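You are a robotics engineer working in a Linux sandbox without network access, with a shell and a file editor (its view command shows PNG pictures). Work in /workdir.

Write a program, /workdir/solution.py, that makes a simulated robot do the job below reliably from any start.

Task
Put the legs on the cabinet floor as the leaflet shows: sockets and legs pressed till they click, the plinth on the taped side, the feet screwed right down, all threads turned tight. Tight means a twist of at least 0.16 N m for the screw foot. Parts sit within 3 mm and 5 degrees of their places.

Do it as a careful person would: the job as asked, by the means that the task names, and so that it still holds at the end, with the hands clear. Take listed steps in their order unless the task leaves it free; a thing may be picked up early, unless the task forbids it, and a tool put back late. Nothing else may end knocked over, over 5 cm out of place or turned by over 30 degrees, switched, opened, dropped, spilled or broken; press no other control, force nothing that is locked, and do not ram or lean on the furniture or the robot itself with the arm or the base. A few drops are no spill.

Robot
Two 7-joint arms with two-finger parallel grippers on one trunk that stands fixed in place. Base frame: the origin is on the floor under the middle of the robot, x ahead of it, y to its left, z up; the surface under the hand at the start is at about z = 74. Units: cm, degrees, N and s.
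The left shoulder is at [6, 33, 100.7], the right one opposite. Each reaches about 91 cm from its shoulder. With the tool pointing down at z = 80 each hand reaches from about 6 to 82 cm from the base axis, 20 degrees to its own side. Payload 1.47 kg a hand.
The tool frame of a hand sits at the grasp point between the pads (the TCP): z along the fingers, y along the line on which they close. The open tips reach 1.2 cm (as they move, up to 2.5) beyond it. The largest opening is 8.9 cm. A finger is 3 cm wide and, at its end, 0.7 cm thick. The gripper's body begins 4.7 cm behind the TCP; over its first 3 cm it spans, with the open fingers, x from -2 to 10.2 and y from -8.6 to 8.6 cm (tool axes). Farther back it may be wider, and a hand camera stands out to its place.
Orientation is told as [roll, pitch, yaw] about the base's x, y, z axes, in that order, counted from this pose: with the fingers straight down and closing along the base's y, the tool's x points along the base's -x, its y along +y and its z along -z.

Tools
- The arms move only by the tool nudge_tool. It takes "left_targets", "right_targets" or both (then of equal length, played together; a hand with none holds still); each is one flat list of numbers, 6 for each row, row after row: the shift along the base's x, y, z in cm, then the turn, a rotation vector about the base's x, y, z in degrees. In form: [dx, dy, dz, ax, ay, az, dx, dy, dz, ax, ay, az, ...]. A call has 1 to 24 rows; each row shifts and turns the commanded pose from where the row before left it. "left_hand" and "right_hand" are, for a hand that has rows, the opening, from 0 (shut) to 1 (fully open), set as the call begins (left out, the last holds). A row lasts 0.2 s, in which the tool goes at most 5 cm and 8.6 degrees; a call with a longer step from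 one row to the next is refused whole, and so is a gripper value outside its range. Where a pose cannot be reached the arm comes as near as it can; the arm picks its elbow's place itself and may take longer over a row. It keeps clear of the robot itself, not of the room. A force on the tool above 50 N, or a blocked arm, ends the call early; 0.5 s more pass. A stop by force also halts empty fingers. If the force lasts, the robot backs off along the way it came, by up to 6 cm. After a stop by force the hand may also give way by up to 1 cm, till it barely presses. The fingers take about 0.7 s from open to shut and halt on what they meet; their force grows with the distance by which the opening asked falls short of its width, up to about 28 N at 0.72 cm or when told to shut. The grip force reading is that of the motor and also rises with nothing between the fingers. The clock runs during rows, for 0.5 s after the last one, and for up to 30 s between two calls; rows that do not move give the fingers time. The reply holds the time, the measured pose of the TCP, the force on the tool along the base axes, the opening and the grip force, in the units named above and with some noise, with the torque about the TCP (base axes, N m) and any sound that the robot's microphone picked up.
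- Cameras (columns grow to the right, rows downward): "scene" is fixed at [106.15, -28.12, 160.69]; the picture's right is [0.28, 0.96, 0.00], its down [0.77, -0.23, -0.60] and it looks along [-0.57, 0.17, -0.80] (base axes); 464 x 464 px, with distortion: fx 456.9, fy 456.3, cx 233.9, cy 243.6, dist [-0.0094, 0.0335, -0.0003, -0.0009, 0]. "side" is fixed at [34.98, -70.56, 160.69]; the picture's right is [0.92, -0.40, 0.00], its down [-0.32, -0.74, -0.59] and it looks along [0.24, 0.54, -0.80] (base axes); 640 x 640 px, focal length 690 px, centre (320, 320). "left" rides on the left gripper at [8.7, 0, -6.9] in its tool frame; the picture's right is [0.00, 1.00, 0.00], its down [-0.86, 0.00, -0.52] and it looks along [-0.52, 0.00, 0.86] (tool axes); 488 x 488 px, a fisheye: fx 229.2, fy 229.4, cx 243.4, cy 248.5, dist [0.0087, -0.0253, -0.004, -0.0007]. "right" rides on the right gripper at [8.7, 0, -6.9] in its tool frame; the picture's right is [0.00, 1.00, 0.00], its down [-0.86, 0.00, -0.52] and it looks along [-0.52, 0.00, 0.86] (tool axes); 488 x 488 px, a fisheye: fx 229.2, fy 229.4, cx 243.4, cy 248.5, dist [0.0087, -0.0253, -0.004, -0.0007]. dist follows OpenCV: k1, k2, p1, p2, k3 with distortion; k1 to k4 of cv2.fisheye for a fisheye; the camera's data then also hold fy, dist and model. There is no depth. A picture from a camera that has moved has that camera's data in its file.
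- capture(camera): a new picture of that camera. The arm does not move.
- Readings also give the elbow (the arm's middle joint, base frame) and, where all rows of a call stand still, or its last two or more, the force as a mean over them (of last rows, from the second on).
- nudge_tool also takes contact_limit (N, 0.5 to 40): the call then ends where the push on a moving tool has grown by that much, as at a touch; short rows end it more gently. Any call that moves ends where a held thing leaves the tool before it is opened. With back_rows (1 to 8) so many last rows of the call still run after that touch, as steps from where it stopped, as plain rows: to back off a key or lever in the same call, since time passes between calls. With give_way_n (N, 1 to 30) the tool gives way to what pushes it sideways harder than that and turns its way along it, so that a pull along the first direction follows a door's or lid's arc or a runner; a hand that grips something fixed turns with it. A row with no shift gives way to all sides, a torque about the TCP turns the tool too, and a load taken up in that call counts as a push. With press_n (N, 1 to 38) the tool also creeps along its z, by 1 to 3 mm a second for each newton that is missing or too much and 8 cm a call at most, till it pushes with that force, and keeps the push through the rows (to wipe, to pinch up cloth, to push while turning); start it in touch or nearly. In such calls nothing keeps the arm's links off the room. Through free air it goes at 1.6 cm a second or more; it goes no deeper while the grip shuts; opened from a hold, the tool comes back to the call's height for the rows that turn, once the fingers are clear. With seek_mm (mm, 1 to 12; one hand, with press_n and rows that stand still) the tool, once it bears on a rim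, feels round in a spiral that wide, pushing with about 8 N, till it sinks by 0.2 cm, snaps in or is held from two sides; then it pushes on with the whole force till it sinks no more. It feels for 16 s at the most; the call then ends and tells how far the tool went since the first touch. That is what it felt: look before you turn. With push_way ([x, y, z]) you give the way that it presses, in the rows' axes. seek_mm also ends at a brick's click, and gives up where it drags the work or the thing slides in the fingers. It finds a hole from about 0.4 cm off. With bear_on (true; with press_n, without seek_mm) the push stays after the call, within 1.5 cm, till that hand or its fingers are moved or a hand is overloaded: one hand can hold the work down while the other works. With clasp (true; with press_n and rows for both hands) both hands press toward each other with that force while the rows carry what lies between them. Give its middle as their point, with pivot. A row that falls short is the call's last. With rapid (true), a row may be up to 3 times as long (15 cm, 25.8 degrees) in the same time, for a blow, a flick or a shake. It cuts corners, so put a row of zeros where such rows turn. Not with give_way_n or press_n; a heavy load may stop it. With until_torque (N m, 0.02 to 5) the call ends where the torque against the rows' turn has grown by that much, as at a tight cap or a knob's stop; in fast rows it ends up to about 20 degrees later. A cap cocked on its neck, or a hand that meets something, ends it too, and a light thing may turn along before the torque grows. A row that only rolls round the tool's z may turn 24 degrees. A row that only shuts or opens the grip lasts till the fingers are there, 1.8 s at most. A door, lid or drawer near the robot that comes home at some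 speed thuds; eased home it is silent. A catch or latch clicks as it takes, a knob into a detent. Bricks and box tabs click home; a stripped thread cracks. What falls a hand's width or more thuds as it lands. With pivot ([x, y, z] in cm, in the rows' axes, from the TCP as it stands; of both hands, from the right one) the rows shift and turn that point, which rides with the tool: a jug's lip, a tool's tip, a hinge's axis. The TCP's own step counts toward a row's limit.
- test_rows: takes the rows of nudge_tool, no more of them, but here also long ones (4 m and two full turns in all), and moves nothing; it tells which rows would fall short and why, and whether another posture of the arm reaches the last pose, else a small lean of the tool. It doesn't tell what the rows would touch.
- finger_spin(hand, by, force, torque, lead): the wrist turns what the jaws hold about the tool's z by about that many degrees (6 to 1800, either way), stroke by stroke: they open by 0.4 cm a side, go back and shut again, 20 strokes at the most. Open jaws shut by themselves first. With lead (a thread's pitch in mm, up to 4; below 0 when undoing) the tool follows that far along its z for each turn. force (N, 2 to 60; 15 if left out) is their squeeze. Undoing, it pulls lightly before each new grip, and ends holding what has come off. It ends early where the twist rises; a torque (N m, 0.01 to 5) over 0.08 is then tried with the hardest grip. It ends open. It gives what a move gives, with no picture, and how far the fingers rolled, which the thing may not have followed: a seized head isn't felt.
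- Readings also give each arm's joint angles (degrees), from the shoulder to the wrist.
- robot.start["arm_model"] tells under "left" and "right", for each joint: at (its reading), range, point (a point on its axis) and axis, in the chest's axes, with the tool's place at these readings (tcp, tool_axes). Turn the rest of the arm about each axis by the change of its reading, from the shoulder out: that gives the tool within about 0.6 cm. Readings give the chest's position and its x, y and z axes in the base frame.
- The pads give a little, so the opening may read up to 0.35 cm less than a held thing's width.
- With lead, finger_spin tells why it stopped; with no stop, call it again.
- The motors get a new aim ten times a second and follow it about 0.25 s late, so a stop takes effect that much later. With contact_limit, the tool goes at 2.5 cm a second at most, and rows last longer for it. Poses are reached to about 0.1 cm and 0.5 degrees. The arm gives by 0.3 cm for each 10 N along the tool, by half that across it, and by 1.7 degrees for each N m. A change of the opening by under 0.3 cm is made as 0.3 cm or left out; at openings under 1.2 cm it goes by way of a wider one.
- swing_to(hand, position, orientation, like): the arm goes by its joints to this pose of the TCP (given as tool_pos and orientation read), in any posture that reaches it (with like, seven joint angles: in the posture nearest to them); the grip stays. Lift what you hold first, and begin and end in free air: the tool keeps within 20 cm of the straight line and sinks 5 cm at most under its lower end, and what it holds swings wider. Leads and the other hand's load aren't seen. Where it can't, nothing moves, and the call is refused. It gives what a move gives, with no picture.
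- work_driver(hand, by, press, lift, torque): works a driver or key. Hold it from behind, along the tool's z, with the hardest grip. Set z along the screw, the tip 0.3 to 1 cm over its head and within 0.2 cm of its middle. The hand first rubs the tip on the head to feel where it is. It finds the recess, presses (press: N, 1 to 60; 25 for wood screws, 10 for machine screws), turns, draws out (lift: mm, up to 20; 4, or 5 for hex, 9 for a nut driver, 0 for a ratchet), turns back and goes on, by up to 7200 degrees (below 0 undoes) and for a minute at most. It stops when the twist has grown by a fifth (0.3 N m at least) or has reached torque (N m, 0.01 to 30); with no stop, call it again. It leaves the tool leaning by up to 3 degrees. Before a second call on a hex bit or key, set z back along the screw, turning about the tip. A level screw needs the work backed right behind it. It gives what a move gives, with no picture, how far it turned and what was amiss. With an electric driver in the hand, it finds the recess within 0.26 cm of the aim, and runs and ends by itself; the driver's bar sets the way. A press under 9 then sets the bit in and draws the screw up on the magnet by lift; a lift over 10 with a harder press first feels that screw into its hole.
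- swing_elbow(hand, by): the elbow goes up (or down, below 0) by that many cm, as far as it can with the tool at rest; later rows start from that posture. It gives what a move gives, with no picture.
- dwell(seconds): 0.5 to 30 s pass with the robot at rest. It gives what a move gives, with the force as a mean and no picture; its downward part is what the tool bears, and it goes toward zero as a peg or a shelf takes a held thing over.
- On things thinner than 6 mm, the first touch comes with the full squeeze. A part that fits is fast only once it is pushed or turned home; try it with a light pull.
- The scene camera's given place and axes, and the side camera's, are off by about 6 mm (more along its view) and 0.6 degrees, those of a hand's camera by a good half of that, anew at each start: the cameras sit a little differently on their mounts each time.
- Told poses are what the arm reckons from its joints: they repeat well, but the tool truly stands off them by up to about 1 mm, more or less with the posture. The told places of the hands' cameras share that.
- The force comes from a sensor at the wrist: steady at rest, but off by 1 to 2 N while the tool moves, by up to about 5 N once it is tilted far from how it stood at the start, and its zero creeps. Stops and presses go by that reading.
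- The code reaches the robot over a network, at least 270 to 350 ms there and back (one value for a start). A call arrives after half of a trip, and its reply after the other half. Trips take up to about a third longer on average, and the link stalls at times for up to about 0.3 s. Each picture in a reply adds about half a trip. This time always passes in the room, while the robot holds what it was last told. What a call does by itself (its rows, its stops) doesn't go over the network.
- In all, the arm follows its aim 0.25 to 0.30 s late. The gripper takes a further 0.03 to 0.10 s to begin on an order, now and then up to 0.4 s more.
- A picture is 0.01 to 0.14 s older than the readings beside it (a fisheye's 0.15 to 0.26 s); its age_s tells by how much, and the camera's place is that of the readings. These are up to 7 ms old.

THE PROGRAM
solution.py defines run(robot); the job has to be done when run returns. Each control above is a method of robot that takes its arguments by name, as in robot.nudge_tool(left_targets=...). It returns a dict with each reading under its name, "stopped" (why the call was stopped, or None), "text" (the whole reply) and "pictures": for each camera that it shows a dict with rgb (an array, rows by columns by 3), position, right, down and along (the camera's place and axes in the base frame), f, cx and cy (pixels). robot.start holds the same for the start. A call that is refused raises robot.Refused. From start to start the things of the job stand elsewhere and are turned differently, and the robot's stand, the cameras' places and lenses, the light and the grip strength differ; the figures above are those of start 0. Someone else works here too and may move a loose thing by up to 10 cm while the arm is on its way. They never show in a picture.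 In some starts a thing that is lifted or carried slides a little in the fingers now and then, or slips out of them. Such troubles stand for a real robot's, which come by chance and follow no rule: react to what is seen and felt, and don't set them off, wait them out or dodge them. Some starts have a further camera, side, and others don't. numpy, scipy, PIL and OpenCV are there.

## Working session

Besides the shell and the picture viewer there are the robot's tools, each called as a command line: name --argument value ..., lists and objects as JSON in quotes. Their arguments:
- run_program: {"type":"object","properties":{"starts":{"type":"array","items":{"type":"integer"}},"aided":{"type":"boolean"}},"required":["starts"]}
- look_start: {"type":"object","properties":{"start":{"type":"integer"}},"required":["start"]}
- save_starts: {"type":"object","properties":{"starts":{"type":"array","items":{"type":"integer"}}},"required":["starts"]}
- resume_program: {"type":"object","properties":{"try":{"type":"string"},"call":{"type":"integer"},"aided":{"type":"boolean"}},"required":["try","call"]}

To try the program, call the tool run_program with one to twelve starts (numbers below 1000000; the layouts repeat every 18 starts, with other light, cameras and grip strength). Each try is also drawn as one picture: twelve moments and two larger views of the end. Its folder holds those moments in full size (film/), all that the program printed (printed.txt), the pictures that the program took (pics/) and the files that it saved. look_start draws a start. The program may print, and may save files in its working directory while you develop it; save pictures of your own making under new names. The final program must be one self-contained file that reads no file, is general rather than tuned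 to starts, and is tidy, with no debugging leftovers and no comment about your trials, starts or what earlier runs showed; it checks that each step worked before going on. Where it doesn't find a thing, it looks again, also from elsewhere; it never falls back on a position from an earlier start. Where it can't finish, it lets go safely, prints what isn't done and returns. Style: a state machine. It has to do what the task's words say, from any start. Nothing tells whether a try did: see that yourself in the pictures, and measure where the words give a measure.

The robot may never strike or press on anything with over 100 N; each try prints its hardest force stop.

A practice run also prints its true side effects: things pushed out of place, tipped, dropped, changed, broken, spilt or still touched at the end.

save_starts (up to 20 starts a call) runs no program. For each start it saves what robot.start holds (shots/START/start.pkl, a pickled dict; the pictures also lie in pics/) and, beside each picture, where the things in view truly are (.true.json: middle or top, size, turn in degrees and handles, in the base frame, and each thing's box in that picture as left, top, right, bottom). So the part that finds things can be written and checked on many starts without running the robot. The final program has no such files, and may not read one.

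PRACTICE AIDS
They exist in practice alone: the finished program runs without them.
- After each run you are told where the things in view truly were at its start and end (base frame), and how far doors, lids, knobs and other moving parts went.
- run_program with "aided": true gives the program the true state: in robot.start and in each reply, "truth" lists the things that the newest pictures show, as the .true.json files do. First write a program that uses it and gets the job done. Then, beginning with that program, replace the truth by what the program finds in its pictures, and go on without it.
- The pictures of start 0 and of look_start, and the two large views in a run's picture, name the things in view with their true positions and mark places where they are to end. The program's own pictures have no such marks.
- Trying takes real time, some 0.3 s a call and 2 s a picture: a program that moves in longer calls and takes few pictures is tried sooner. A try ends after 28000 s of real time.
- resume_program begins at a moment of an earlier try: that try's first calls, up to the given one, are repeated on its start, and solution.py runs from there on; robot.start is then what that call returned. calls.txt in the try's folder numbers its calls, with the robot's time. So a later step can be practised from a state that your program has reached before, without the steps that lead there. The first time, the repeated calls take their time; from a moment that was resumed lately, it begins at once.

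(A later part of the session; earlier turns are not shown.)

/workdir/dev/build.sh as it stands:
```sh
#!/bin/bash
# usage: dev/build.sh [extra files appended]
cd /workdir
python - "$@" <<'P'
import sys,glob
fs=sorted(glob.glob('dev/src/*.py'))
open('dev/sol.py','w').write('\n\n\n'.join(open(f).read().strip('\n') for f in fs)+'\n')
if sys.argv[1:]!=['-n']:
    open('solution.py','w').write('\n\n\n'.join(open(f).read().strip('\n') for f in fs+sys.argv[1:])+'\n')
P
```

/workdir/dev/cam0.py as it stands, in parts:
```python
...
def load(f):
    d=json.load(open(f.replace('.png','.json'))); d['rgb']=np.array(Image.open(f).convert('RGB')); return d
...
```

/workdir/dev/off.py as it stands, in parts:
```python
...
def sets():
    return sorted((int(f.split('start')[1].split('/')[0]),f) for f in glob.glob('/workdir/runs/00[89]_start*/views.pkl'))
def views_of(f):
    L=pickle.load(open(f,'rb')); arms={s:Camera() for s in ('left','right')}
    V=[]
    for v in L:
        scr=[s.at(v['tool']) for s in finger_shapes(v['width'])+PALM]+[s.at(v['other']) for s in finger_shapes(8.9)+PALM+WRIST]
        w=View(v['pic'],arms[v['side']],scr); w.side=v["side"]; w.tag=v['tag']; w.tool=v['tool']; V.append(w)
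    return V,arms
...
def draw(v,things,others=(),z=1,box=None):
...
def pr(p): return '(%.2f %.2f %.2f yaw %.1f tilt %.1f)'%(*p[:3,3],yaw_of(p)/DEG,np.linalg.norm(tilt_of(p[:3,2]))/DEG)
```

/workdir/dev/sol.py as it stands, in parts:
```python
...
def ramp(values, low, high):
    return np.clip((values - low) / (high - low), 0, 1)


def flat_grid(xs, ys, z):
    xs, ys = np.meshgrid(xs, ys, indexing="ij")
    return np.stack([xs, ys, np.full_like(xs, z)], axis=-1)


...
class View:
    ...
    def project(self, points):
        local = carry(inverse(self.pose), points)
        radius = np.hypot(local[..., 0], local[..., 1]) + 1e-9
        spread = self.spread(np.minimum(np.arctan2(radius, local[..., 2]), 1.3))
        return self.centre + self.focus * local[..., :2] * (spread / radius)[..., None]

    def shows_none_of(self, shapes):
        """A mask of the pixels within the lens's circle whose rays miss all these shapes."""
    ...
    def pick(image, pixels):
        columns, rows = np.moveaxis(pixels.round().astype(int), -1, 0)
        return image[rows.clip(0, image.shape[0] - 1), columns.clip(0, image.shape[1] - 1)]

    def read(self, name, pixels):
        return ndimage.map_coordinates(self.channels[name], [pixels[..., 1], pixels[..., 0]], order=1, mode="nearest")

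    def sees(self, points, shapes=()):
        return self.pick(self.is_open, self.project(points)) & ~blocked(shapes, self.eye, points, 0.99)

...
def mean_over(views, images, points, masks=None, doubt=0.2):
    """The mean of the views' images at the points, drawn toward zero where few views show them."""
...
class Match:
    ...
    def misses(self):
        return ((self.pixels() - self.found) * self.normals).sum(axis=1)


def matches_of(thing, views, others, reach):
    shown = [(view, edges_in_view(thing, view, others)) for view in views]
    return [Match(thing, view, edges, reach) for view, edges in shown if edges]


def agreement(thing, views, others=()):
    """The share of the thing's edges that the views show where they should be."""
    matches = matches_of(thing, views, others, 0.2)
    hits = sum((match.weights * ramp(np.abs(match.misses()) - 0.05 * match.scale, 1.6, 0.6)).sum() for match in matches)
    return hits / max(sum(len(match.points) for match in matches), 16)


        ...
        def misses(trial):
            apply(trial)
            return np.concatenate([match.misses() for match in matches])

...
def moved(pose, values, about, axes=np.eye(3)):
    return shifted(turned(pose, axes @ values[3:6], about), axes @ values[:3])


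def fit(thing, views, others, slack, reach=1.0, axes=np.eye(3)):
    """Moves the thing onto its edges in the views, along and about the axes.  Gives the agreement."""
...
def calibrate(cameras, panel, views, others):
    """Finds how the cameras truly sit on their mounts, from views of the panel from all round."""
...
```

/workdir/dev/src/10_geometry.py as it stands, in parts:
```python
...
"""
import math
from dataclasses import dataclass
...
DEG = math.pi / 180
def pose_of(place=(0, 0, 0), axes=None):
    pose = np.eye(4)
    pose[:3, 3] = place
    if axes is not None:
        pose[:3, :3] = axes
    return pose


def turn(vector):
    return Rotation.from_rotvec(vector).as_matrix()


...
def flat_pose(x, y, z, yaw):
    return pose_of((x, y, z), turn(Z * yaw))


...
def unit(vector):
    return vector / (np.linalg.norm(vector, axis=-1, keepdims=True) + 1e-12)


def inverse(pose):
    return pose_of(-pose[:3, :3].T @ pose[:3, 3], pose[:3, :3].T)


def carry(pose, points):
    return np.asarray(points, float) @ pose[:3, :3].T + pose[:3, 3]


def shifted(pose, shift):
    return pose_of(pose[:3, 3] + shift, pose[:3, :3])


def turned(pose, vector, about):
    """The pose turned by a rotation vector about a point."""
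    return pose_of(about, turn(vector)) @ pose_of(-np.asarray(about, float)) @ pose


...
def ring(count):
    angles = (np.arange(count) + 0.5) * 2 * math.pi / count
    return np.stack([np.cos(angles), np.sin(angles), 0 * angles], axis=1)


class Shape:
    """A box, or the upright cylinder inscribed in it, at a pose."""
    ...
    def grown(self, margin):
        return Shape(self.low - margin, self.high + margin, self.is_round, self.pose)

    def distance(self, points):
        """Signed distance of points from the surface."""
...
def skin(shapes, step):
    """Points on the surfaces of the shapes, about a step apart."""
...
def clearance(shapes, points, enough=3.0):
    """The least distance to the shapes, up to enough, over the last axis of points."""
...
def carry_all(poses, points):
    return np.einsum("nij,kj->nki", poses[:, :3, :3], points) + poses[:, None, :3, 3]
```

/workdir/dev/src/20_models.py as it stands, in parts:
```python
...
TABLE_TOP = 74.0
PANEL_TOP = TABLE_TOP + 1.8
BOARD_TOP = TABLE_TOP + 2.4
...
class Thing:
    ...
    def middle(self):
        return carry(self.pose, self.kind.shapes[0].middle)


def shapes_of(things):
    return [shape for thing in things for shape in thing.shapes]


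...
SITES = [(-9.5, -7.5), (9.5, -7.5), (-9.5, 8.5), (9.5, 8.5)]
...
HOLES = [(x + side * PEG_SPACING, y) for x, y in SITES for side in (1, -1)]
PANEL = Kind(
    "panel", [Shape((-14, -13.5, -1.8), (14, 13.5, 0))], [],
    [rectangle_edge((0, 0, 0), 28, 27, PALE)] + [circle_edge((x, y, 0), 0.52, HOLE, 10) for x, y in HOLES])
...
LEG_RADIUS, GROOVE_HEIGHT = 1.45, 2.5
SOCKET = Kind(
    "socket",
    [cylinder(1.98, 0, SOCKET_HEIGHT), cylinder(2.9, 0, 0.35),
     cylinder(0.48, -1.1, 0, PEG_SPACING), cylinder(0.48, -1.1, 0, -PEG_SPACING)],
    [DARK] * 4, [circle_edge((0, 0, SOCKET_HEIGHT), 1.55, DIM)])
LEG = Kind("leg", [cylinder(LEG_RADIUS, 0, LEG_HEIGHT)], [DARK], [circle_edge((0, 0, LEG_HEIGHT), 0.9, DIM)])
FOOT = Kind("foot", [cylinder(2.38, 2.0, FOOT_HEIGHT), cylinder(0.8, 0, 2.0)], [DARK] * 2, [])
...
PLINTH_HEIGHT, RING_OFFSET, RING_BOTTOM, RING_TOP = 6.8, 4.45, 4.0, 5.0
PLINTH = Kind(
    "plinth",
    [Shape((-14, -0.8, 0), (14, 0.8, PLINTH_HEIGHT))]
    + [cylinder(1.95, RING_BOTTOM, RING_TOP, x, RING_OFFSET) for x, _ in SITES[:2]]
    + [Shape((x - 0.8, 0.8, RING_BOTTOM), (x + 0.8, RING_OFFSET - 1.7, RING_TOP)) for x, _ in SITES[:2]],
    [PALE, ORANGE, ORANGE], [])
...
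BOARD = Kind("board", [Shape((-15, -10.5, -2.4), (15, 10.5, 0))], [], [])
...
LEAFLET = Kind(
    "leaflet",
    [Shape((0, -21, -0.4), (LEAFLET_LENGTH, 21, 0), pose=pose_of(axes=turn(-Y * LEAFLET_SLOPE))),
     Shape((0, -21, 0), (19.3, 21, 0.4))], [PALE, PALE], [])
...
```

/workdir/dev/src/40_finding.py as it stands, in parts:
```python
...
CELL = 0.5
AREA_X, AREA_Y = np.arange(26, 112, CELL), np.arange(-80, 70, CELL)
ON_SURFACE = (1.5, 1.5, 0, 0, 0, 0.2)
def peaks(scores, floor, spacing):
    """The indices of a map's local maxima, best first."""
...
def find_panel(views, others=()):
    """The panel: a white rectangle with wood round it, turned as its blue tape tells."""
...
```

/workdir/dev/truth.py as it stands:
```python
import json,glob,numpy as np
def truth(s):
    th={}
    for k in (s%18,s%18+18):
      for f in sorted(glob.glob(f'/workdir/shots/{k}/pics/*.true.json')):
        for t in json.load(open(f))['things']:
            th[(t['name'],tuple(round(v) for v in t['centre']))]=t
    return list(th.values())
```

```bash
cd /workdir && cat >> dev/src/40_finding.py <<'E'


def masks_of(views, shapes):
    return [view.is_open & view.shows_none_of([shape.grown(0.3) for shape in shapes]) for view in views]


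def find_leaflet(views, panel):
    """The leaflet: a pale sheet whose lower edge ends on both sides, with wood before it."""
    white = mean_over(views, [view.whiteness for view in views], flat_grid(AREA_X, AREA_Y, TABLE_TOP),
                      masks_of(views, panel.shapes))
    offsets = flat_grid(*[np.arange(-27, 27.1, CELL)] * 2, 0)
    yaws, scores = np.arange(-60, 61, 3) * DEG, []
    for yaw in yaws:
        behind, aside = np.moveaxis(offsets @ turn(Z * yaw), -1, 0)[:2]
        sheet, before = [(np.abs(behind - middle) < 1.5) & (np.abs(aside) < 20) for middle in (2, -2)]
        ends = (np.abs(behind - 1) < 1) & (np.abs(np.abs(aside) - 24) < 2)
        kernel = sheet / sheet.sum() - 0.5 * before / before.sum() - 0.5 * ends / ends.sum()
        scores.append(cv2.filter2D(white, -1, kernel, borderType=cv2.BORDER_CONSTANT))
    found = []
    for i, j in peaks(np.max(scores, axis=0), 0.9, 8)[:3]:
        yaw = yaws[np.argmax([score[i, j] for score in scores])]
        leaflet = Thing(LEAFLET, flat_pose(AREA_X[i], AREA_Y[j], TABLE_TOP, yaw))
        found.append((fit(leaflet, views, panel.shapes, ON_SURFACE, 2.0), leaflet))
    return best_of(found, 0.2)


def best_of(found, floor):
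    score, thing = max(found, key=lambda entry: entry[0], default=(0, None))
    return thing if score > floor else None


def find_plinth(views, others):
    """The standing plinth, by its two orange rings."""
    oranges = [ramp(view.warmth, 0.65, 0.85) for view in views]
    orange = mean_over(views, oranges, flat_grid(AREA_X, AREA_Y, BOARD_TOP + RING_BOTTOM))
    radius = np.linalg.norm(flat_grid(*[np.arange(-3, 3.1, CELL)] * 2, 0), axis=-1)
    kernel = (np.abs(radius - 1.75) < 0.4) * 1.0
    scores = cv2.filter2D(orange, -1, kernel / kernel.sum())
    rings = [np.array((AREA_X[i], AREA_Y[j])) for i, j in peaks(scores, 0.1, 5)[:4]]
    found = []
    for one, other in itertools.permutations(rings, 2):
        if abs(math.dist(one, other) - math.dist(*SITES[:2])) < 2.5:
            between = flat_pose(*(one + other) / 2, BOARD_TOP, math.atan2(*(other - one)[::-1]))
            plinth = Thing(PLINTH, between @ pose_of(-Y * RING_OFFSET))
            found.append((fit(plinth, views, others, (1.5, 1.5, 0.7, 0, 0, 0.2), 1.5), plinth))
    return best_of(found, 0.45)


@dataclass(eq=False)
class Rest:
    """A way for a part to rest on a level surface at the origin, with the yaws that look different."""
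    kind: Kind
    pose: np.ndarray
    yaws: np.ndarray
    in_slot: bool = False

    @cached_property
    def probes(self):
        """For each yaw, points within the part and points in the air round it."""
        shapes = Thing(self.kind, self.pose).shapes
        inner = skin([shape.grown(-min(0.35, shape.half.min())) for shape in shapes[:2]], 1.1)
        outer = skin([shape.grown(1.1) for shape in shapes[:2]], 1.4)
        outer = outer[(clearance(shapes, outer[:, None]) > 0.9) & (outer[:, 2] > 0.4)]
        turns = np.array([flat_pose(0, 0, 0, yaw) for yaw in self.yaws])
        return carry_all(turns, inner[inner[:, 2] > 0]), carry_all(turns, outer)


def resting(kind, tilt, turns=1, roll=0):
    part = Thing(kind, pose_of(axes=turn(Y * tilt * DEG) @ turn(Z * roll * DEG)))
    lowest = skin(part.shapes, 0.3)[:, 2].min()
    return Rest(kind, shifted(part.pose, -np.r_[part.middle[:2], lowest]), np.arange(turns) * 15 * DEG)


SLOT_DEPTHS = {SOCKET: 0.0, LEG: 1.0, FOOT: 1.7}
LYING_LEG = resting(LEG, 90, 12)
RESTS = ([Rest(kind, pose_of(-Z * depth), np.zeros(1), True) for kind, depth in SLOT_DEPTHS.items()]
         + [resting(SOCKET, 24, 24, 90), resting(SOCKET, 110, 24), resting(SOCKET, 180),
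            resting(LEG, 0), LYING_LEG, resting(FOOT, 0), resting(FOOT, 50, 24), resting(FOOT, 180)])


def nearest_views(views, point, count):
    seeing = [view for view in views if view.sees(point[None])[0]]
    return sorted(seeing, key=lambda view: math.dist(view.eye, point))[:count]


def guesses_at(spot, views, masks, floors, kinds):
    """Parts at rest near a spot, rated by how well they fill the space that is grey in all views."""
    across, heights = np.arange(-8, 8.1, CELL), np.arange(TABLE_TOP, TABLE_TOP + 13, CELL)
    cells = np.stack([flat_grid(spot[0] + across, spot[1] + across, z) for z in heights], axis=2)
    solid = mean_over(views, [view.greyness for view in views], cells, masks, 0.05) ** 2
    shifts = flat_grid(*[np.arange(-2, 2.1, CELL)] * 2, 0).reshape(-1, 3)
    guesses = []
    for rest, floor in itertools.product(RESTS, floors):
        if rest.kind not in kinds or (rest.in_slot and floor != BOARD_TOP):
            continue
        corner = cells[0, 0, 0] - (*spot, floor)
        inner, outer = (
            solid[tuple(np.moveaxis(((points[:, None] + shifts[:, None] - corner) / CELL).round().astype(int)
                                    .clip(0, np.array(solid.shape) - 1), -1, 0))].mean(axis=-1)
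            for points in rest.probes)
        yaw, shift = np.unravel_index(np.argmax(inner - outer), inner.shape)
        pose = flat_pose(*(shifts[shift] + (*spot, floor)), rest.yaws[yaw]) @ rest.pose
        guesses.append(((inner - outer)[yaw, shift], Thing(rest.kind, pose)))
    return sorted(guesses, key=lambda guess: -guess[0])


def groove_darkness(leg, views, others):
    """How much darker the leg is where its groove should be than beside that."""
    darker = []
    for view in views:
        rim = ring(24) * LEG_RADIUS
        facing = (rim * unit(carry(inverse(leg.pose), view.eye) - Z * GROOVE_HEIGHT)).sum(axis=1) > 0.5 * LEG_RADIUS
        bands = carry(leg.pose, rim[facing] + (GROOVE_HEIGHT + np.arange(-0.8, 0.81, 0.1))[:, None, None] * Z)
        shown = view.sees(bands[8], others)
        if shown.sum() > 2:
            light = view.read("light", view.project(bands[:, shown])).mean(axis=1)
            darker.append(1 - light[5:12].min() / np.median(light))
    return np.mean(darker) if darker else 0.0


def settle_ends(leg, views, others):
    """Turns a lying leg's pose end for end if the groove is at the other end."""
    other = Thing(LEG, turned(leg.pose, leg.pose[:3, 1] * math.pi, leg.middle))
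    if groove_darkness(other, views, others) > groove_darkness(leg, views, others):
        leg.pose = other.pose


def fit_resting(part, views, others, reach):
    is_tilted = abs(part.pose[2, 2]) < 0.99
    return fit(part, views, others, (1.5, 1.5, 0, 0, 0, 0.3 * is_tilted), reach)


def find_parts(views, panel, known, kinds):
    """The loose sockets, legs and feet that the views show, apart from the known things."""
    masks = masks_of(views, shapes_of(thing for thing in known if thing.kind not in (PANEL, BOARD)))
    layers = [flat_grid(AREA_X, AREA_Y, TABLE_TOP + height) for height in (1.4, 3.2, 5.0)]
    grey = np.max([ndimage.uniform_filter(mean_over(views, [view.greyness for view in views], layer, masks), 5)
                   for layer in layers], axis=0)
    wood = mean_over(views, [ramp(view.whiteness, 0, -0.5) for view in views], layers[0], masks)
    above_panel = panel.shapes[0].distance(flat_grid(AREA_X, AREA_Y, PANEL_TOP))
    on_table = (ndimage.uniform_filter(wood, 25) > 0.25) | (above_panel < 1)
    parts = []
    for i, j in peaks(ndimage.gaussian_filter(grey, 1.5) * on_table, 0.45, 2.0)[:40]:
        spot = np.array((AREA_X[i], AREA_Y[j]))
        others = shapes_of(known + parts)
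        if parts and clearance(shapes_of(parts), np.array([layer[i, j] for layer in layers])) < 0.8:
            continue
        floors = [PANEL_TOP] * int(above_panel[i, j] < 1) + [TABLE_TOP, BOARD_TOP] * int(above_panel[i, j] > 0)
        near = nearest_views(views, layers[1][i, j], 7)
        found = []
        for filling, part in guesses_at(spot, views, masks, floors, kinds)[:4]:
            if filling > 0.2:
                found.append((fit_resting(part, near, others, 0.7) + filling / 2, part))
                DEBUG.append((spot, round(filling, 2), round(found[-1][0] - filling / 2, 2), part))
        part = best_of(found, 0.65)
        if part and (not parts or clearance(shapes_of(parts), part.middle[None]) > 0.8):
            parts.append(part)
    for part in parts:
        near, others = nearest_views(views, part.middle, 7), shapes_of(t for t in known + parts if t is not part)
        if part.kind is LEG and abs(part.pose[2, 2]) < 0.5:
            settle_ends(part, near, others)
        fit_resting(part, near, others, 0.4)
    return parts
DEBUG = []
E
sed -i 's/^import math$/import itertools\nimport math/' dev/src/10_geometry.py
dev/build.sh -n; cat > dev/t2.py <<'E'
from off import *
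import time
out={}
for s,f in sets():
    V,cams=views_of(f)
    P=find_panel(V[:2]); cal=[v for v in V if v.tag!='zone']
    calibrate(list(cams.values()),P,cal,[])
    t=time.time(); Lf=find_leaflet(cal,P); t1=time.time()
    known=[P]+([Lf] if Lf else [])
    Pl=find_plinth(V,shapes_of(known)); t2=time.time()
    if Pl: known.append(Pl)
    sol.DEBUG.clear()
    parts=find_parts(V,P,known,(SOCKET,LEG,FOOT)); t3=time.time()
    print(s,'%.1f %.1f %.1f'%(t1-t,t2-t1,t3-t2),'leaflet',Lf and (pr(Lf.pose),round(agreement(Lf,cal,P.shapes),2)),'plinth',Pl and (pr(Pl.pose),round(agreement(Pl,V,P.shapes),2)))
    T=truth(s); line=''
    for p in parts:
        c=carry(p.pose,{SOCKET:(0,0,0.85),LEG:(0,0,3.9),FOOT:(0,0,1.6)}[p.kind])
        tt=min((t for t in T if p.kind.name in t['name'].split()[-1]),key=lambda t:math.dist(t['centre'],c))
        e=c-tt['centre']; a=agreement(p,nearest_views(V,p.middle,7),shapes_of(t for t in known+parts if t is not p))
        line+=' %s%.2f/%.2f'%(p.kind.name[0],np.linalg.norm(e),a)
        if np.linalg.norm(e)>0.4 or tt['tilt']: line+=str(pr(p.pose))+'[%d]'%tt['yaw']
    print('    ',len(parts),line)
    out[s]=([c.mount for c in cams.values()],[(t.kind.name,t.pose) for t in known+parts])
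pickle.dump(out,open('/workdir/dev/v/found.pkl','wb'))
E
cd dev && python t2.py
```

```text
2 0.4 0.6 15.1 leaflet ('(84.13 -16.22 74.00 yaw -6.2 tilt 0.0)', np.float64(0.85)) plinth ('(63.07 -54.34 76.35 yaw 10.4 tilt 0.0)', np.float64(0.75))
     12  f53.94/0.42(72.27 14.01 79.60 yaw 180.0 tilt 180.0)[-79] f56.79/0.39(50.79 13.93 74.70 yaw 0.0 tilt 0.0)[-79] f55.50/0.40(57.54 13.88 74.70 yaw 0.0 tilt 0.0)[-79] f54.39/0.41(65.69 14.16 74.00 yaw 0.0 tilt 0.0)[-79] l0.09/0.70(81.62 2.65 75.45 yaw -104.0 tilt 90.0)[-15] f0.06/0.90 f1.70/0.88(57.14 -42.62 79.60 yaw 180.0 tilt 180.0)[-79] f0.06/0.91 f0.05/0.89 l0.06/0.73 l0.05/0.71 l0.08/0.78
4 0.4 0.5 19.4 leaflet ('(89.99 -16.88 74.00 yaw 3.8 tilt 0.0)', np.float64(0.93)) plinth ('(66.46 -47.95 76.35 yaw -2.7 tilt 0.0)', np.float64(0.81))
     12  f54.16/0.35(69.92 18.67 74.70 yaw 0.0 tilt 0.0)[-93] f54.27/0.39(62.20 19.15 74.00 yaw 0.0 tilt 0.0)[-93] f54.83/0.42(76.95 19.01 74.70 yaw 0.0 tilt 0.0)[-93] f53.55/0.39(55.67 18.74 74.70 yaw 0.0 tilt 0.0)[-93] f0.05/0.96 f0.05/0.98 f0.08/0.98 f0.08/0.93 l0.09/0.64(89.87 12.62 75.45 yaw 57.4 tilt 90.0)[63] l0.15/0.80 l0.17/0.81 l0.16/0.85
5 0.4 0.6 10.1 leaflet ('(81.31 -26.91 74.00 yaw -1.3 tilt 0.0)', np.float64(0.91)) plinth ('(62.67 -48.63 76.35 yaw 3.8 tilt 0.0)', np.float64(0.73))
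     9  f54.48/0.43(73.03 18.88 74.70 yaw 0.0 tilt 0.0)[-86] f54.35/0.43(64.53 18.89 77.01 yaw -27.3 tilt 50.0)[-86] f55.61/0.38(51.65 18.73 74.00 yaw 0.0 tilt 0.0)[-86] f55.93/0.40(58.91 19.54 74.00 yaw 0.0 tilt 0.0)[-86] f0.22/0.90 f0.23/0.93 f0.31/0.88 f0.24/0.94 l0.25/0.61(81.03 11.19 75.45 yaw 73.0 tilt 90.0)[-18]
8 0.4 0.6 13.6 leaflet ('(73.64 -21.07 74.00 yaw 3.1 tilt 0.0)', np.float64(0.92)) plinth ('(52.08 -54.54 76.33 yaw 3.6 tilt 0.0)', np.float64(0.73))
     13  f59.09/0.42(56.17 18.67 74.61 yaw -91.4 tilt 50.0)[-86] f57.29/0.42(63.13 15.99 74.70 yaw 0.0 tilt 0.0)[-86] f57.71/0.41(41.85 15.19 79.60 yaw 180.0 tilt 180.0)[-86] f57.46/0.42(48.86 15.31 74.00 yaw 0.0 tilt 0.0)[-86] f0.16/0.88 f1.70/0.89(55.03 -41.70 79.60 yaw 180.0 tilt 180.0)[-86] f1.70/0.90(47.64 -42.16 79.60 yaw 180.0 tilt 180.0)[-86] f0.09/0.91 l22.77/0.47(93.28 29.64 75.45 yaw -89.4 tilt 90.0)[17] l0.12/0.70(76.96 15.92 75.45 yaw -164.7 tilt 90.0)[17] l0.10/0.78 l0.09/0.77 l0.07/0.78
9 0.4 0.6 12.2 leaflet ('(89.78 -5.11 74.00 yaw 3.0 tilt 0.0)', np.float64(0.86)) plinth ('(64.58 -44.06 76.43 yaw 2.5 tilt 0.0)', np.float64(0.76))
     12  f56.83/0.40(56.24 25.07 74.00 yaw 0.0 tilt 0.0)[-88] f53.66/0.47(78.37 23.55 79.60 yaw 180.0 tilt 180.0)[-158] f54.62/0.39(71.21 23.70 79.60 yaw 180.0 tilt 180.0)[-158] f55.41/0.45(64.08 23.96 79.60 yaw 180.0 tilt 180.0)[-88] l0.17/0.79(85.76 21.38 75.45 yaw -88.8 tilt 90.0)[2] f0.09/0.93 f0.08/0.93 f0.07/0.93 f0.14/0.81(79.55 -30.14 74.61 yaw 5.2 tilt 50.0)[-158] l0.16/0.73 l0.24/0.80 l0.19/0.74
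10 0.4 0.6 14.9 leaflet ('(82.94 -24.99 74.00 yaw 2.7 tilt 0.0)', np.float64(0.92)) plinth ('(61.10 -53.17 76.39 yaw -0.5 tilt 0.0)', np.float64(0.8))
     12  f54.64/0.42(72.05 14.04 74.70 yaw 0.0 tilt 0.0)[-91] f54.35/0.39(64.96 13.75 74.70 yaw 0.0 tilt 0.0)[-91] f54.14/0.36(50.44 13.73 74.70 yaw 0.0 tilt 0.0)[-91] f55.28/0.37(58.14 14.75 79.60 yaw 180.0 tilt 180.0)[-91] f0.03/0.95 f0.02/0.95 f0.04/0.99 f0.06/0.94 l0.06/0.73(79.47 15.62 75.45 yaw -92.9 tilt 90.0)[-4] l0.10/0.76 l0.09/0.73 l0.09/0.81
11 0.4 0.5 13.3 leaflet ('(80.37 -1.16 74.00 yaw 8.5 tilt 0.0)', np.float64(0.93)) plinth ('(54.86 -42.64 76.29 yaw 2.0 tilt 0.0)', np.float64(0.8))
     12  f55.03/0.45(47.58 24.84 74.00 yaw 0.0 tilt 0.0)[-88] f55.50/0.44(69.12 24.45 79.60 yaw 180.0 tilt 180.0)[-88] f54.60/0.45(54.72 24.60 74.00 yaw 0.0 tilt 0.0)[-88] f54.54/0.43(61.90 24.50 74.00 yaw 0.0 tilt 0.0)[-88] f1.71/0.86(58.14 -29.89 79.60 yaw 180.0 tilt 180.0)[-88] f1.71/0.86(50.76 -30.14 79.60 yaw 180.0 tilt 180.0)[-88] f1.71/0.87(43.36 -30.40 79.60 yaw 180.0 tilt 180.0)[-88] f0.15/0.88 l0.10/0.74 l0.04/0.71 l0.03/0.79 l0.07/0.70
17 0.4 0.6 13.1 leaflet ('(79.15 -19.31 74.00 yaw -3.6 tilt 0.0)', np.float64(0.95)) plinth ('(56.41 -48.94 76.33 yaw -0.0 tilt 0.0)', np.float64(0.8))
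     12  f56.09/0.40(67.49 19.79 74.00 yaw 0.0 tilt 0.0)[-90] f55.35/0.44(59.81 19.04 74.00 yaw 0.0 tilt 0.0)[-90] f55.61/0.41(52.18 19.28 79.60 yaw 180.0 tilt 180.0)[-90] f56.49/0.44(45.52 19.76 74.00 yaw 0.0 tilt 0.0)[23] f0.10/0.90 f0.10/0.87 f1.70/0.88(52.74 -36.28 79.60 yaw 180.0 tilt 180.0)[-90] l0.22/0.66(73.67 14.32 75.45 yaw -87.7 tilt 90.0)[1] f0.10/0.81(40.60 -36.17 74.61 yaw -173.7 tilt 50.0)[23] l0.09/0.72 l0.09/0.75 l0.07/0.78
32 0.4 0.6 15.6 leaflet ('(90.30 -10.39 74.00 yaw -12.7 tilt 0.0)', np.float64(0.92)) plinth ('(67.48 -39.47 76.33 yaw 8.7 tilt 0.0)', np.float64(0.77))
     12  f57.41/0.38(55.85 29.49 74.00 yaw 0.0 tilt 0.0)[-81] f54.50/0.45(77.12 29.07 79.60 yaw 180.0 tilt 180.0)[-81] s0.66/0.37(70.70 29.83 76.84 yaw 37.4 tilt 110.0)[-90] f56.70/0.38(62.96 29.85 74.00 yaw 0.0 tilt 0.0)[-81] f0.06/0.93 f0.09/0.95 f0.05/0.96 f0.12/0.96 l0.09/0.83(92.84 18.14 75.45 yaw 166.6 tilt 90.0)[76] l0.03/0.77 l0.02/0.82 l0.02/0.77
49 0.5 0.6 16.2 leaflet ('(77.37 -5.70 74.00 yaw 0.2 tilt 0.0)', np.float64(0.92)) plinth ('(57.77 -37.70 76.33 yaw -3.0 tilt 0.0)', np.float64(0.79))
     12  f53.47/0.43(46.17 29.03 79.60 yaw 180.0 tilt 180.0)[-93] f54.25/0.39(60.48 29.11 79.60 yaw 180.0 tilt 180.0)[-93] f53.70/0.38(53.11 28.98 74.70 yaw 0.0 tilt 0.0)[-93] f54.75/0.47(67.74 29.22 79.60 yaw 180.0 tilt 180.0)[-93] f0.13/0.91 f0.12/0.90 f0.13/0.88 l0.20/0.60(73.75 13.61 75.45 yaw 75.8 tilt 90.0)[-14] f0.11/0.87 l0.03/0.80 l0.03/0.74 l0.10/0.74
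```

```bash
cd /workdir/dev && cat >> off.py <<'E'
KINDS={k.name:k for k in (PANEL,SOCKET,LEG,FOOT,PLINTH,LEAFLET,BOARD)}
def loaded(s):
    V,cams=views_of(dict(sets())[s]); m,th=pickle.load(open('/workdir/dev/v/found.pkl','rb'))[s]
    for c,x in zip(cams.values(),m): c.mount=x
    return V,[Thing(KINDS[n],p) for n,p in th]
def true_parts(s):
    out=[]
    for t in truth(s):
        n=t['name'].split()[-1]
        if n in('socket','leg','foot') and t['tilt']==0:
            k=KINDS[n]; z={'socket':76.4,'leg':75.4,'foot':round(t['centre'][2]-1.6,1)}[n]
            out.append(Thing(k,flat_pose(*t['centre'][:2],z,t['yaw']*DEG)))
    return out
E
python - <<'E'
from off import *
V,th=loaded(5)
th=[t for t in th if t.kind in (PANEL,PLINTH,LEAFLET) or (t.kind is LEG and t.pose[2,2]<0.5)]+true_parts(5)
for t in th:
    if t.kind in (SOCKET,LEG,FOOT): print(t.kind.name,round(fit_resting(t,nearest_views(V,t.middle,7),shapes_of(o for o in th if o is not t),0.5),2),end=' ')
g=lambda v:cv2.resize(np.repeat((v.greyness*255).astype(np.uint8)[...,None],3,2),None,fx=2,fy=2)
sheet([i[:700] for i in (draw(V[8],th,z=2),g(V[8]),draw(V[7],th,z=2),draw(V[16],th,z=2))],2)
E
```

```text
leg 0.61 socket 0.89 leg 0.79 foot 0.94 socket 0.86 leg 0.72 foot 0.93 socket 0.86 leg 0.73 foot 0.91 socket 0.86 foot 0.89 
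```

View /workdir/dev/v/a.png

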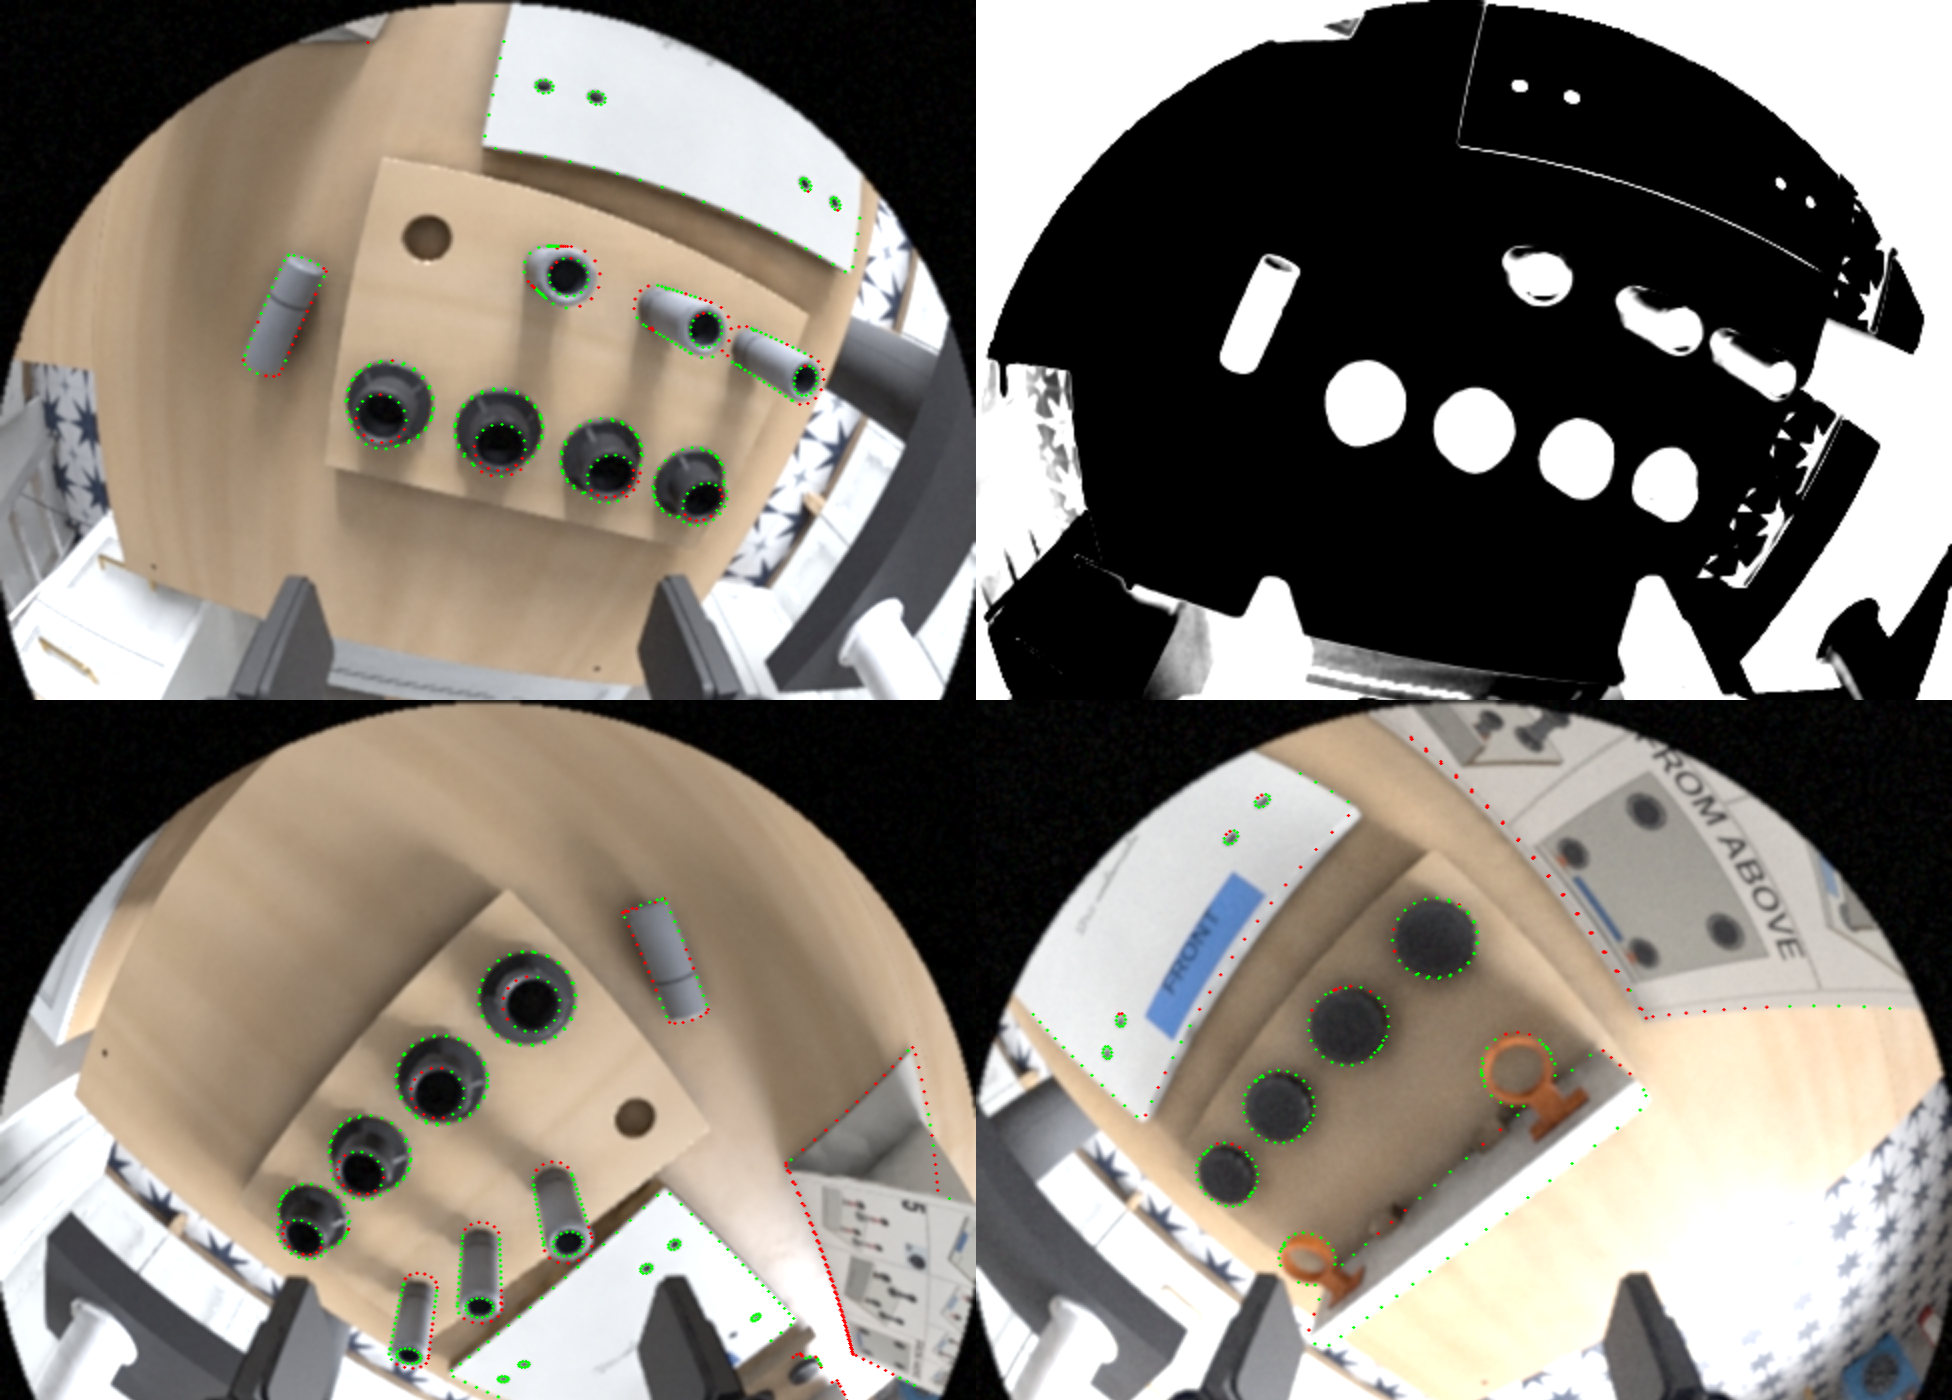

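```bash
cd /workdir/dev && cat > t3.py <<'E'
from off import *
from scipy.optimize import least_squares
for s,f in sets():
    V,th=loaded(s); P=th[0]
    res=[]
    cams=[V[0].camera,V[1].camera]; m0=[c.mount.copy() for c in cams]; p0=P.pose.copy()
    base=[(v.focus.copy(),v.centre.copy(),np.array(v.picture['dist']).copy()) for v in V]
    M=matches_of(P,V,shapes_of(th[1:]),0.5)
    def fn(x,mode):
        P.pose=moved(p0,np.r_[x[:2],0,0,0,x[2]*.01],p0[:3,3])
        for k,c in enumerate(cams): y=x[3+6*k:9+6*k]; c.mount=m0[k]@pose_of(y[:3],turn(y[3:]*DEG))
        for v,(f0,c0,d0) in zip(V,base):
            y=x[15+4*(v.side=='right'):][:4]*mode
            v.focus=f0*(1+y[0]*.01); v.centre=c0+y[1:3]; v.picture['dist']=d0+np.array([y[3]*.01,0,0,0])
        r=[]
        for m in M:
            hole=np.min(np.linalg.norm(m.points[:,None,:2]-np.array(HOLES),axis=-1),axis=1)<1
            r.append((m.misses()+np.where(hole,x[23],x[24])*m.scale)*m.weights)
        return np.r_[np.concatenate(r),x*0.01]
    o=[]
    for mode in (0,1):
        r=least_squares(fn,np.zeros(25),args=(mode,),loss='soft_l1',f_scale=0.5)
        o.append('rms %.2f mad %.2f d %s'%(np.std(r.fun),np.median(abs(r.fun)),r.x[23:].round(2))+(' lens %s'%r.x[15:23].round(1) if mode else ' dm %s'%r.x[3:15].round(2)))
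    print(s,*o)
E
python t3.py
```

```text
2 rms 0.37 mad 0.25 d [-0.04  0.05] dm [-0.05  0.02 -0.1   0.02  0.12 -0.1   0.03  0.04 -0.07  0.06 -0.04 -0.11] rms 0.36 mad 0.24 d [-0.04  0.05] lens [ 0.1  1.1  1.1 -0.2  0.1  0.4 -0.4 -0.2]
4 rms 0.28 mad 0.18 d [-0.02  0.  ] dm [ 0.03  0.    0.01  0.01 -0.05  0.02 -0.01  0.03 -0.    0.05  0.02  0.03] rms 0.28 mad 0.17 d [-0.02  0.  ] lens [ 0.1 -0.3  0.4 -0.   0.3 -0.  -0.4 -0.2]
5 rms 0.42 mad 0.22 d [-0.05  0.02] dm [ 0.02  0.03 -0.01  0.04 -0.05  0.07 -0.03  0.09 -0.02  0.19  0.05  0.1 ] rms 0.41 mad 0.20 d [-0.05  0.01] lens [ 0.1 -0.3 -0.9 -0.1  0.9 -0.   1.3 -0.6]
8 rms 0.32 mad 0.20 d [-0.05  0.04] dm [-0.01 -0.   -0.08 -0.05  0.03  0.05 -0.    0.05 -0.05  0.07  0.01  0.01] rms 0.32 mad 0.20 d [-0.05  0.04] lens [-0.1  0.4 -0.7 -0.1  0.3 -0.3 -0.3 -0.2]
9 rms 0.41 mad 0.23 d [-0.03 -0.01] dm [ 0.05  0.02  0.04  0.04 -0.11  0.12 -0.02  0.01  0.02  0.02  0.02  0.16] rms 0.40 mad 0.23 d [-0.03 -0.01] lens [ 0.4 -0.7  0.4 -0.2  0.5 -0.2 -0.1 -0.3]
10 rms 0.28 mad 0.16 d [-0.02  0.02] dm [-0.02  0.02 -0.03  0.02  0.06 -0.03  0.01  0.02 -0.03  0.03 -0.02 -0.03] rms 0.28 mad 0.16 d [-0.02  0.02] lens [ 0.1  0.3 -0.1 -0.1 -0.   0.2  0.3 -0.1]
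11 rms 0.35 mad 0.23 d [-0.05  0.05] dm [-0.02  0.01 -0.09 -0.04  0.03  0.07  0.04 -0.   -0.09 -0.03 -0.07  0.03] rms 0.35 mad 0.23 d [-0.05  0.05] lens [ 0.1  0.1 -0.7 -0.2 -0.  -0.1  0.  -0.2]
17 rms 0.43 mad 0.22 d [-0.04  0.05] dm [-0.03  0.03 -0.08  0.02  0.06 -0.    0.02 -0.04 -0.09 -0.11 -0.01 -0.08] rms 0.43 mad 0.22 d [-0.04  0.05] lens [ 0.3  0.6  0.4 -0.1 -0.4  0.  -0.5  0.1]
32 rms 0.26 mad 0.15 d [-0.02  0.02] dm [-0.01 -0.01 -0.04 -0.03  0.03  0.01  0.02  0.02 -0.04  0.01 -0.03 -0.02] rms 0.25 mad 0.14 d [-0.01  0.02] lens [ 0.1  0.1  0.4 -0.2 -0.2 -0.4 -0.7 -0.1]
49 rms 0.51 mad 0.29 d [-0.04  0.02] dm [ 0.11  0.25  0.04  0.53 -0.16 -0.15 -0.02  0.   -0.03 -0.01  0.05 -0.08] rms 0.48 mad 0.26 d [-0.04  0.02] lens [ 1.2 -0.1 -0.5 -0.7 -0.1 -0.9  1.  -0.2]
```

```bash
cd /workdir/dev && cat > t4.py <<'E'
from off import *
import collections
G=collections.defaultdict(list)
for s,f in sets():
    V,th=loaded(s); P=th[0]
    th=[t for t in th if t.kind in (PANEL,PLINTH,LEAFLET) or (t.kind is LEG and t.pose[2,2]<0.5 and t.pose[0,3]<93)]+true_parts(s)
    slab=Shape((0,-200,0),(200,200,76.4))
    lw=[];pw=[]
    for t in th:
        oth=shapes_of(o for o in th if o is not t); near=nearest_views(V,t.middle,4)
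        if t.kind in (SOCKET,LEG,FOOT):
            if t.pose[2,2]>0.9 and t.pose[2,3]>74.5: oth.append(slab)
            fit_resting(t,near,oth,0.5)
        if t.kind is PANEL:
            pts=carry(t.pose,flat_grid(np.arange(-12.,13,2),np.arange(-5.,12,2),0).reshape(-1,3))
            for v in V:
                m=v.sees(pts,oth); px=v.project(pts[m]); pw+=list(zip(v.pick(v.warmth,px),v.pick(v.channels['light'],px)))
            continue
        if t.kind is LEG:
            pts=carry(t.pose,[(0,0,z) for z in (3.5,4.5,5.5)])
            for v in V:
                m=v.sees(pts,oth); px=v.project(pts[m]); lw+=list(zip(v.pick(v.warmth,px),v.pick(v.channels['light'],px)))
        for m in matches_of(t,near,oth,0.5):
            for p,e,w in zip(m.points,-m.misses()/m.scale,m.weights):
                if w<0.5: continue
                r=math.hypot(p[0],p[1])
                if t.kind is PLINTH: key=('ring' if p[1]>1 else ('end' if abs(p[0])>13.99 else 'long%+d'%np.sign(p[1])),round(p[2],1) if abs(p[0])<13.99 else 0)
                elif t.kind is LEAFLET:
                    q=carry(LEAFLET.shapes[0].into,p)
                    key=('base',abs(p[1])>20.99) if p[2]<0.5 and p[0]>0.5 else ('side',int(q[0]//10)) if abs(p[1])>20.99 else ('hor',int(q[0]//10))
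                else:
                    zs=[z for sh in t.kind.shapes for z in (sh.low[2],sh.high[2])]
                    key=(round(r,1),round(p[2],2) if min(abs(p[2]-z) for z in zs)<1e-3 else -9, t.pose[2,2]>0.9)
                G[(t.kind.name,)+key].append(e)
    lw=np.array(lw);pw=np.array(pw)
    print(s,'leg warmth',np.percentile(lw[:,0],[10,50,90]).round(2),'light',np.percentile(lw[:,1],[10,50,90]).round(2),'panel',np.percentile(pw[:,0],[5,50,95]).round(2),np.percentile(pw[:,1],[5,50,95]).round(2))
for k in sorted(G,key=str):
    if len(G[k])>40: print(tuple(x if isinstance(x,str) else float(x) for x in k),len(G[k]),np.percentile(G[k],[25,50,75]).round(2))
E
python t4.py
```

```text
2 leg warmth [-0.12 -0.07 -0.  ] light [0.52 0.69 1.25] panel [-0.03 -0.01  0.02] [1.26 1.49 1.7 ]
4 leg warmth [-0.1  -0.06  0.02] light [0.48 0.72 1.17] panel [-0.02 -0.01  0.02] [1.25 1.45 1.63]
5 leg warmth [-0.14 -0.1   0.  ] light [0.54 0.85 1.81] panel [-0.06 -0.04 -0.01] [1.33 1.79 2.27]
8 leg warmth [-0.16 -0.11  0.04] light [0.52 1.05 1.37] panel [-0.03 -0.    0.02] [1.3  1.58 1.92]
9 leg warmth [-0.12 -0.08  0.01] light [0.56 0.79 1.54] panel [-0.06 -0.01  0.01] [1.22 1.57 2.06]
10 leg warmth [-0.11 -0.05  0.05] light [0.52 0.82 1.5 ] panel [-0.02  0.01  0.04] [1.25 1.55 1.86]
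11 leg warmth [-0.15 -0.12  0.03] light [0.53 1.13 1.57] panel [-0.06 -0.04 -0.02] [1.17 1.58 1.96]
17 leg warmth [-0.13 -0.08  0.02] light [0.54 0.83 1.56] panel [-0.03 -0.02 -0.  ] [1.23 1.67 1.97]
32 leg warmth [-0.13 -0.09  0.04] light [0.49 1.04 1.34] panel [-0.03 -0.01  0.01] [1.17 1.51 1.66]
49 leg warmth [-0.1  -0.05  0.03] light [0.43 0.66 1.34] panel [-0.01  0.    0.02] [1.03 1.45 1.69]
('foot', 2.4, -9.0, 1.0) 570 [-0.06 -0.03 -0.01]
('foot', 2.4, 2.0, 1.0) 1899 [-0.07 -0.04  0.01]
('foot', 2.4, 3.2, 1.0) 2421 [-0.15 -0.1  -0.05]
('leaflet', 'base', 1.0) 140 [-0.07  0.03  0.11]
('leaflet', 'hor', -1.0) 195 [-0.05 -0.    0.04]
('leaflet', 'hor', 0.0) 1838 [-0.07  0.03  0.11]
('leaflet', 'side', 0.0) 218 [0.06 0.14 0.24]
('leg', 0.9, 7.8, 0.0) 250 [-0.08 -0.01  0.04]
('leg', 0.9, 7.8, 1.0) 1878 [-0.04  0.01  0.05]
('leg', 1.4, -9.0, 0.0) 480 [-0.09 -0.01  0.06]
('leg', 1.4, -9.0, 1.0) 1980 [-0.09 -0.04  0.01]
('leg', 1.4, 0.0, 0.0) 247 [-0.21 -0.12 -0.03]
('leg', 1.4, 7.8, 0.0) 249 [-0.23 -0.13 -0.05]
('leg', 1.4, 7.8, 1.0) 877 [-0.29 -0.15 -0.04]
('leg', 1.5, -9.0, 0.0) 195 [-0.07 -0.    0.12]
('leg', 1.5, -9.0, 1.0) 661 [-0.09 -0.04  0.01]
('leg', 1.5, 7.8, 1.0) 73 [-0.39 -0.23 -0.14]
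('plinth', 'end', 0.0) 315 [-0.15 -0.05  0.01]
('plinth', 'long+1', 0.0) 289 [-0.11 -0.07 -0.02]
('plinth', 'long+1', 6.8) 251 [-0.05 -0.03 -0.01]
('plinth', 'long-1', 0.0) 234 [-0.08 -0.05 -0.01]
('plinth', 'long-1', 6.8) 514 [-0.05 -0.02 -0.01]
('plinth', 'ring', 4.0) 724 [-0.1  -0.06 -0.02]
('plinth', 'ring', 4.2) 115 [-0.09 -0.06 -0.03]
('plinth', 'ring', 4.8) 113 [-0.09 -0.04 -0.01]
('plinth', 'ring', 5.0) 783 [-0.09 -0.05 -0.01]
('socket', 1.5, 2.8, 1.0) 156 [-0.14 -0.07  0.18]
('socket', 1.6, 2.8, 1.0) 2362 [-0.16 -0.06  0.12]
('socket', 2.0, 2.8, 1.0) 1088 [-0.17 -0.12 -0.08]
('socket', 2.9, -9.0, 1.0) 313 [-0.08 -0.05 -0.03]
('socket', 2.9, 0.0, 1.0) 2834 [-0.07 -0.04  0.  ]
('socket', 2.9, 0.35, 1.0) 2751 [-0.07 -0.04 -0.01]
```

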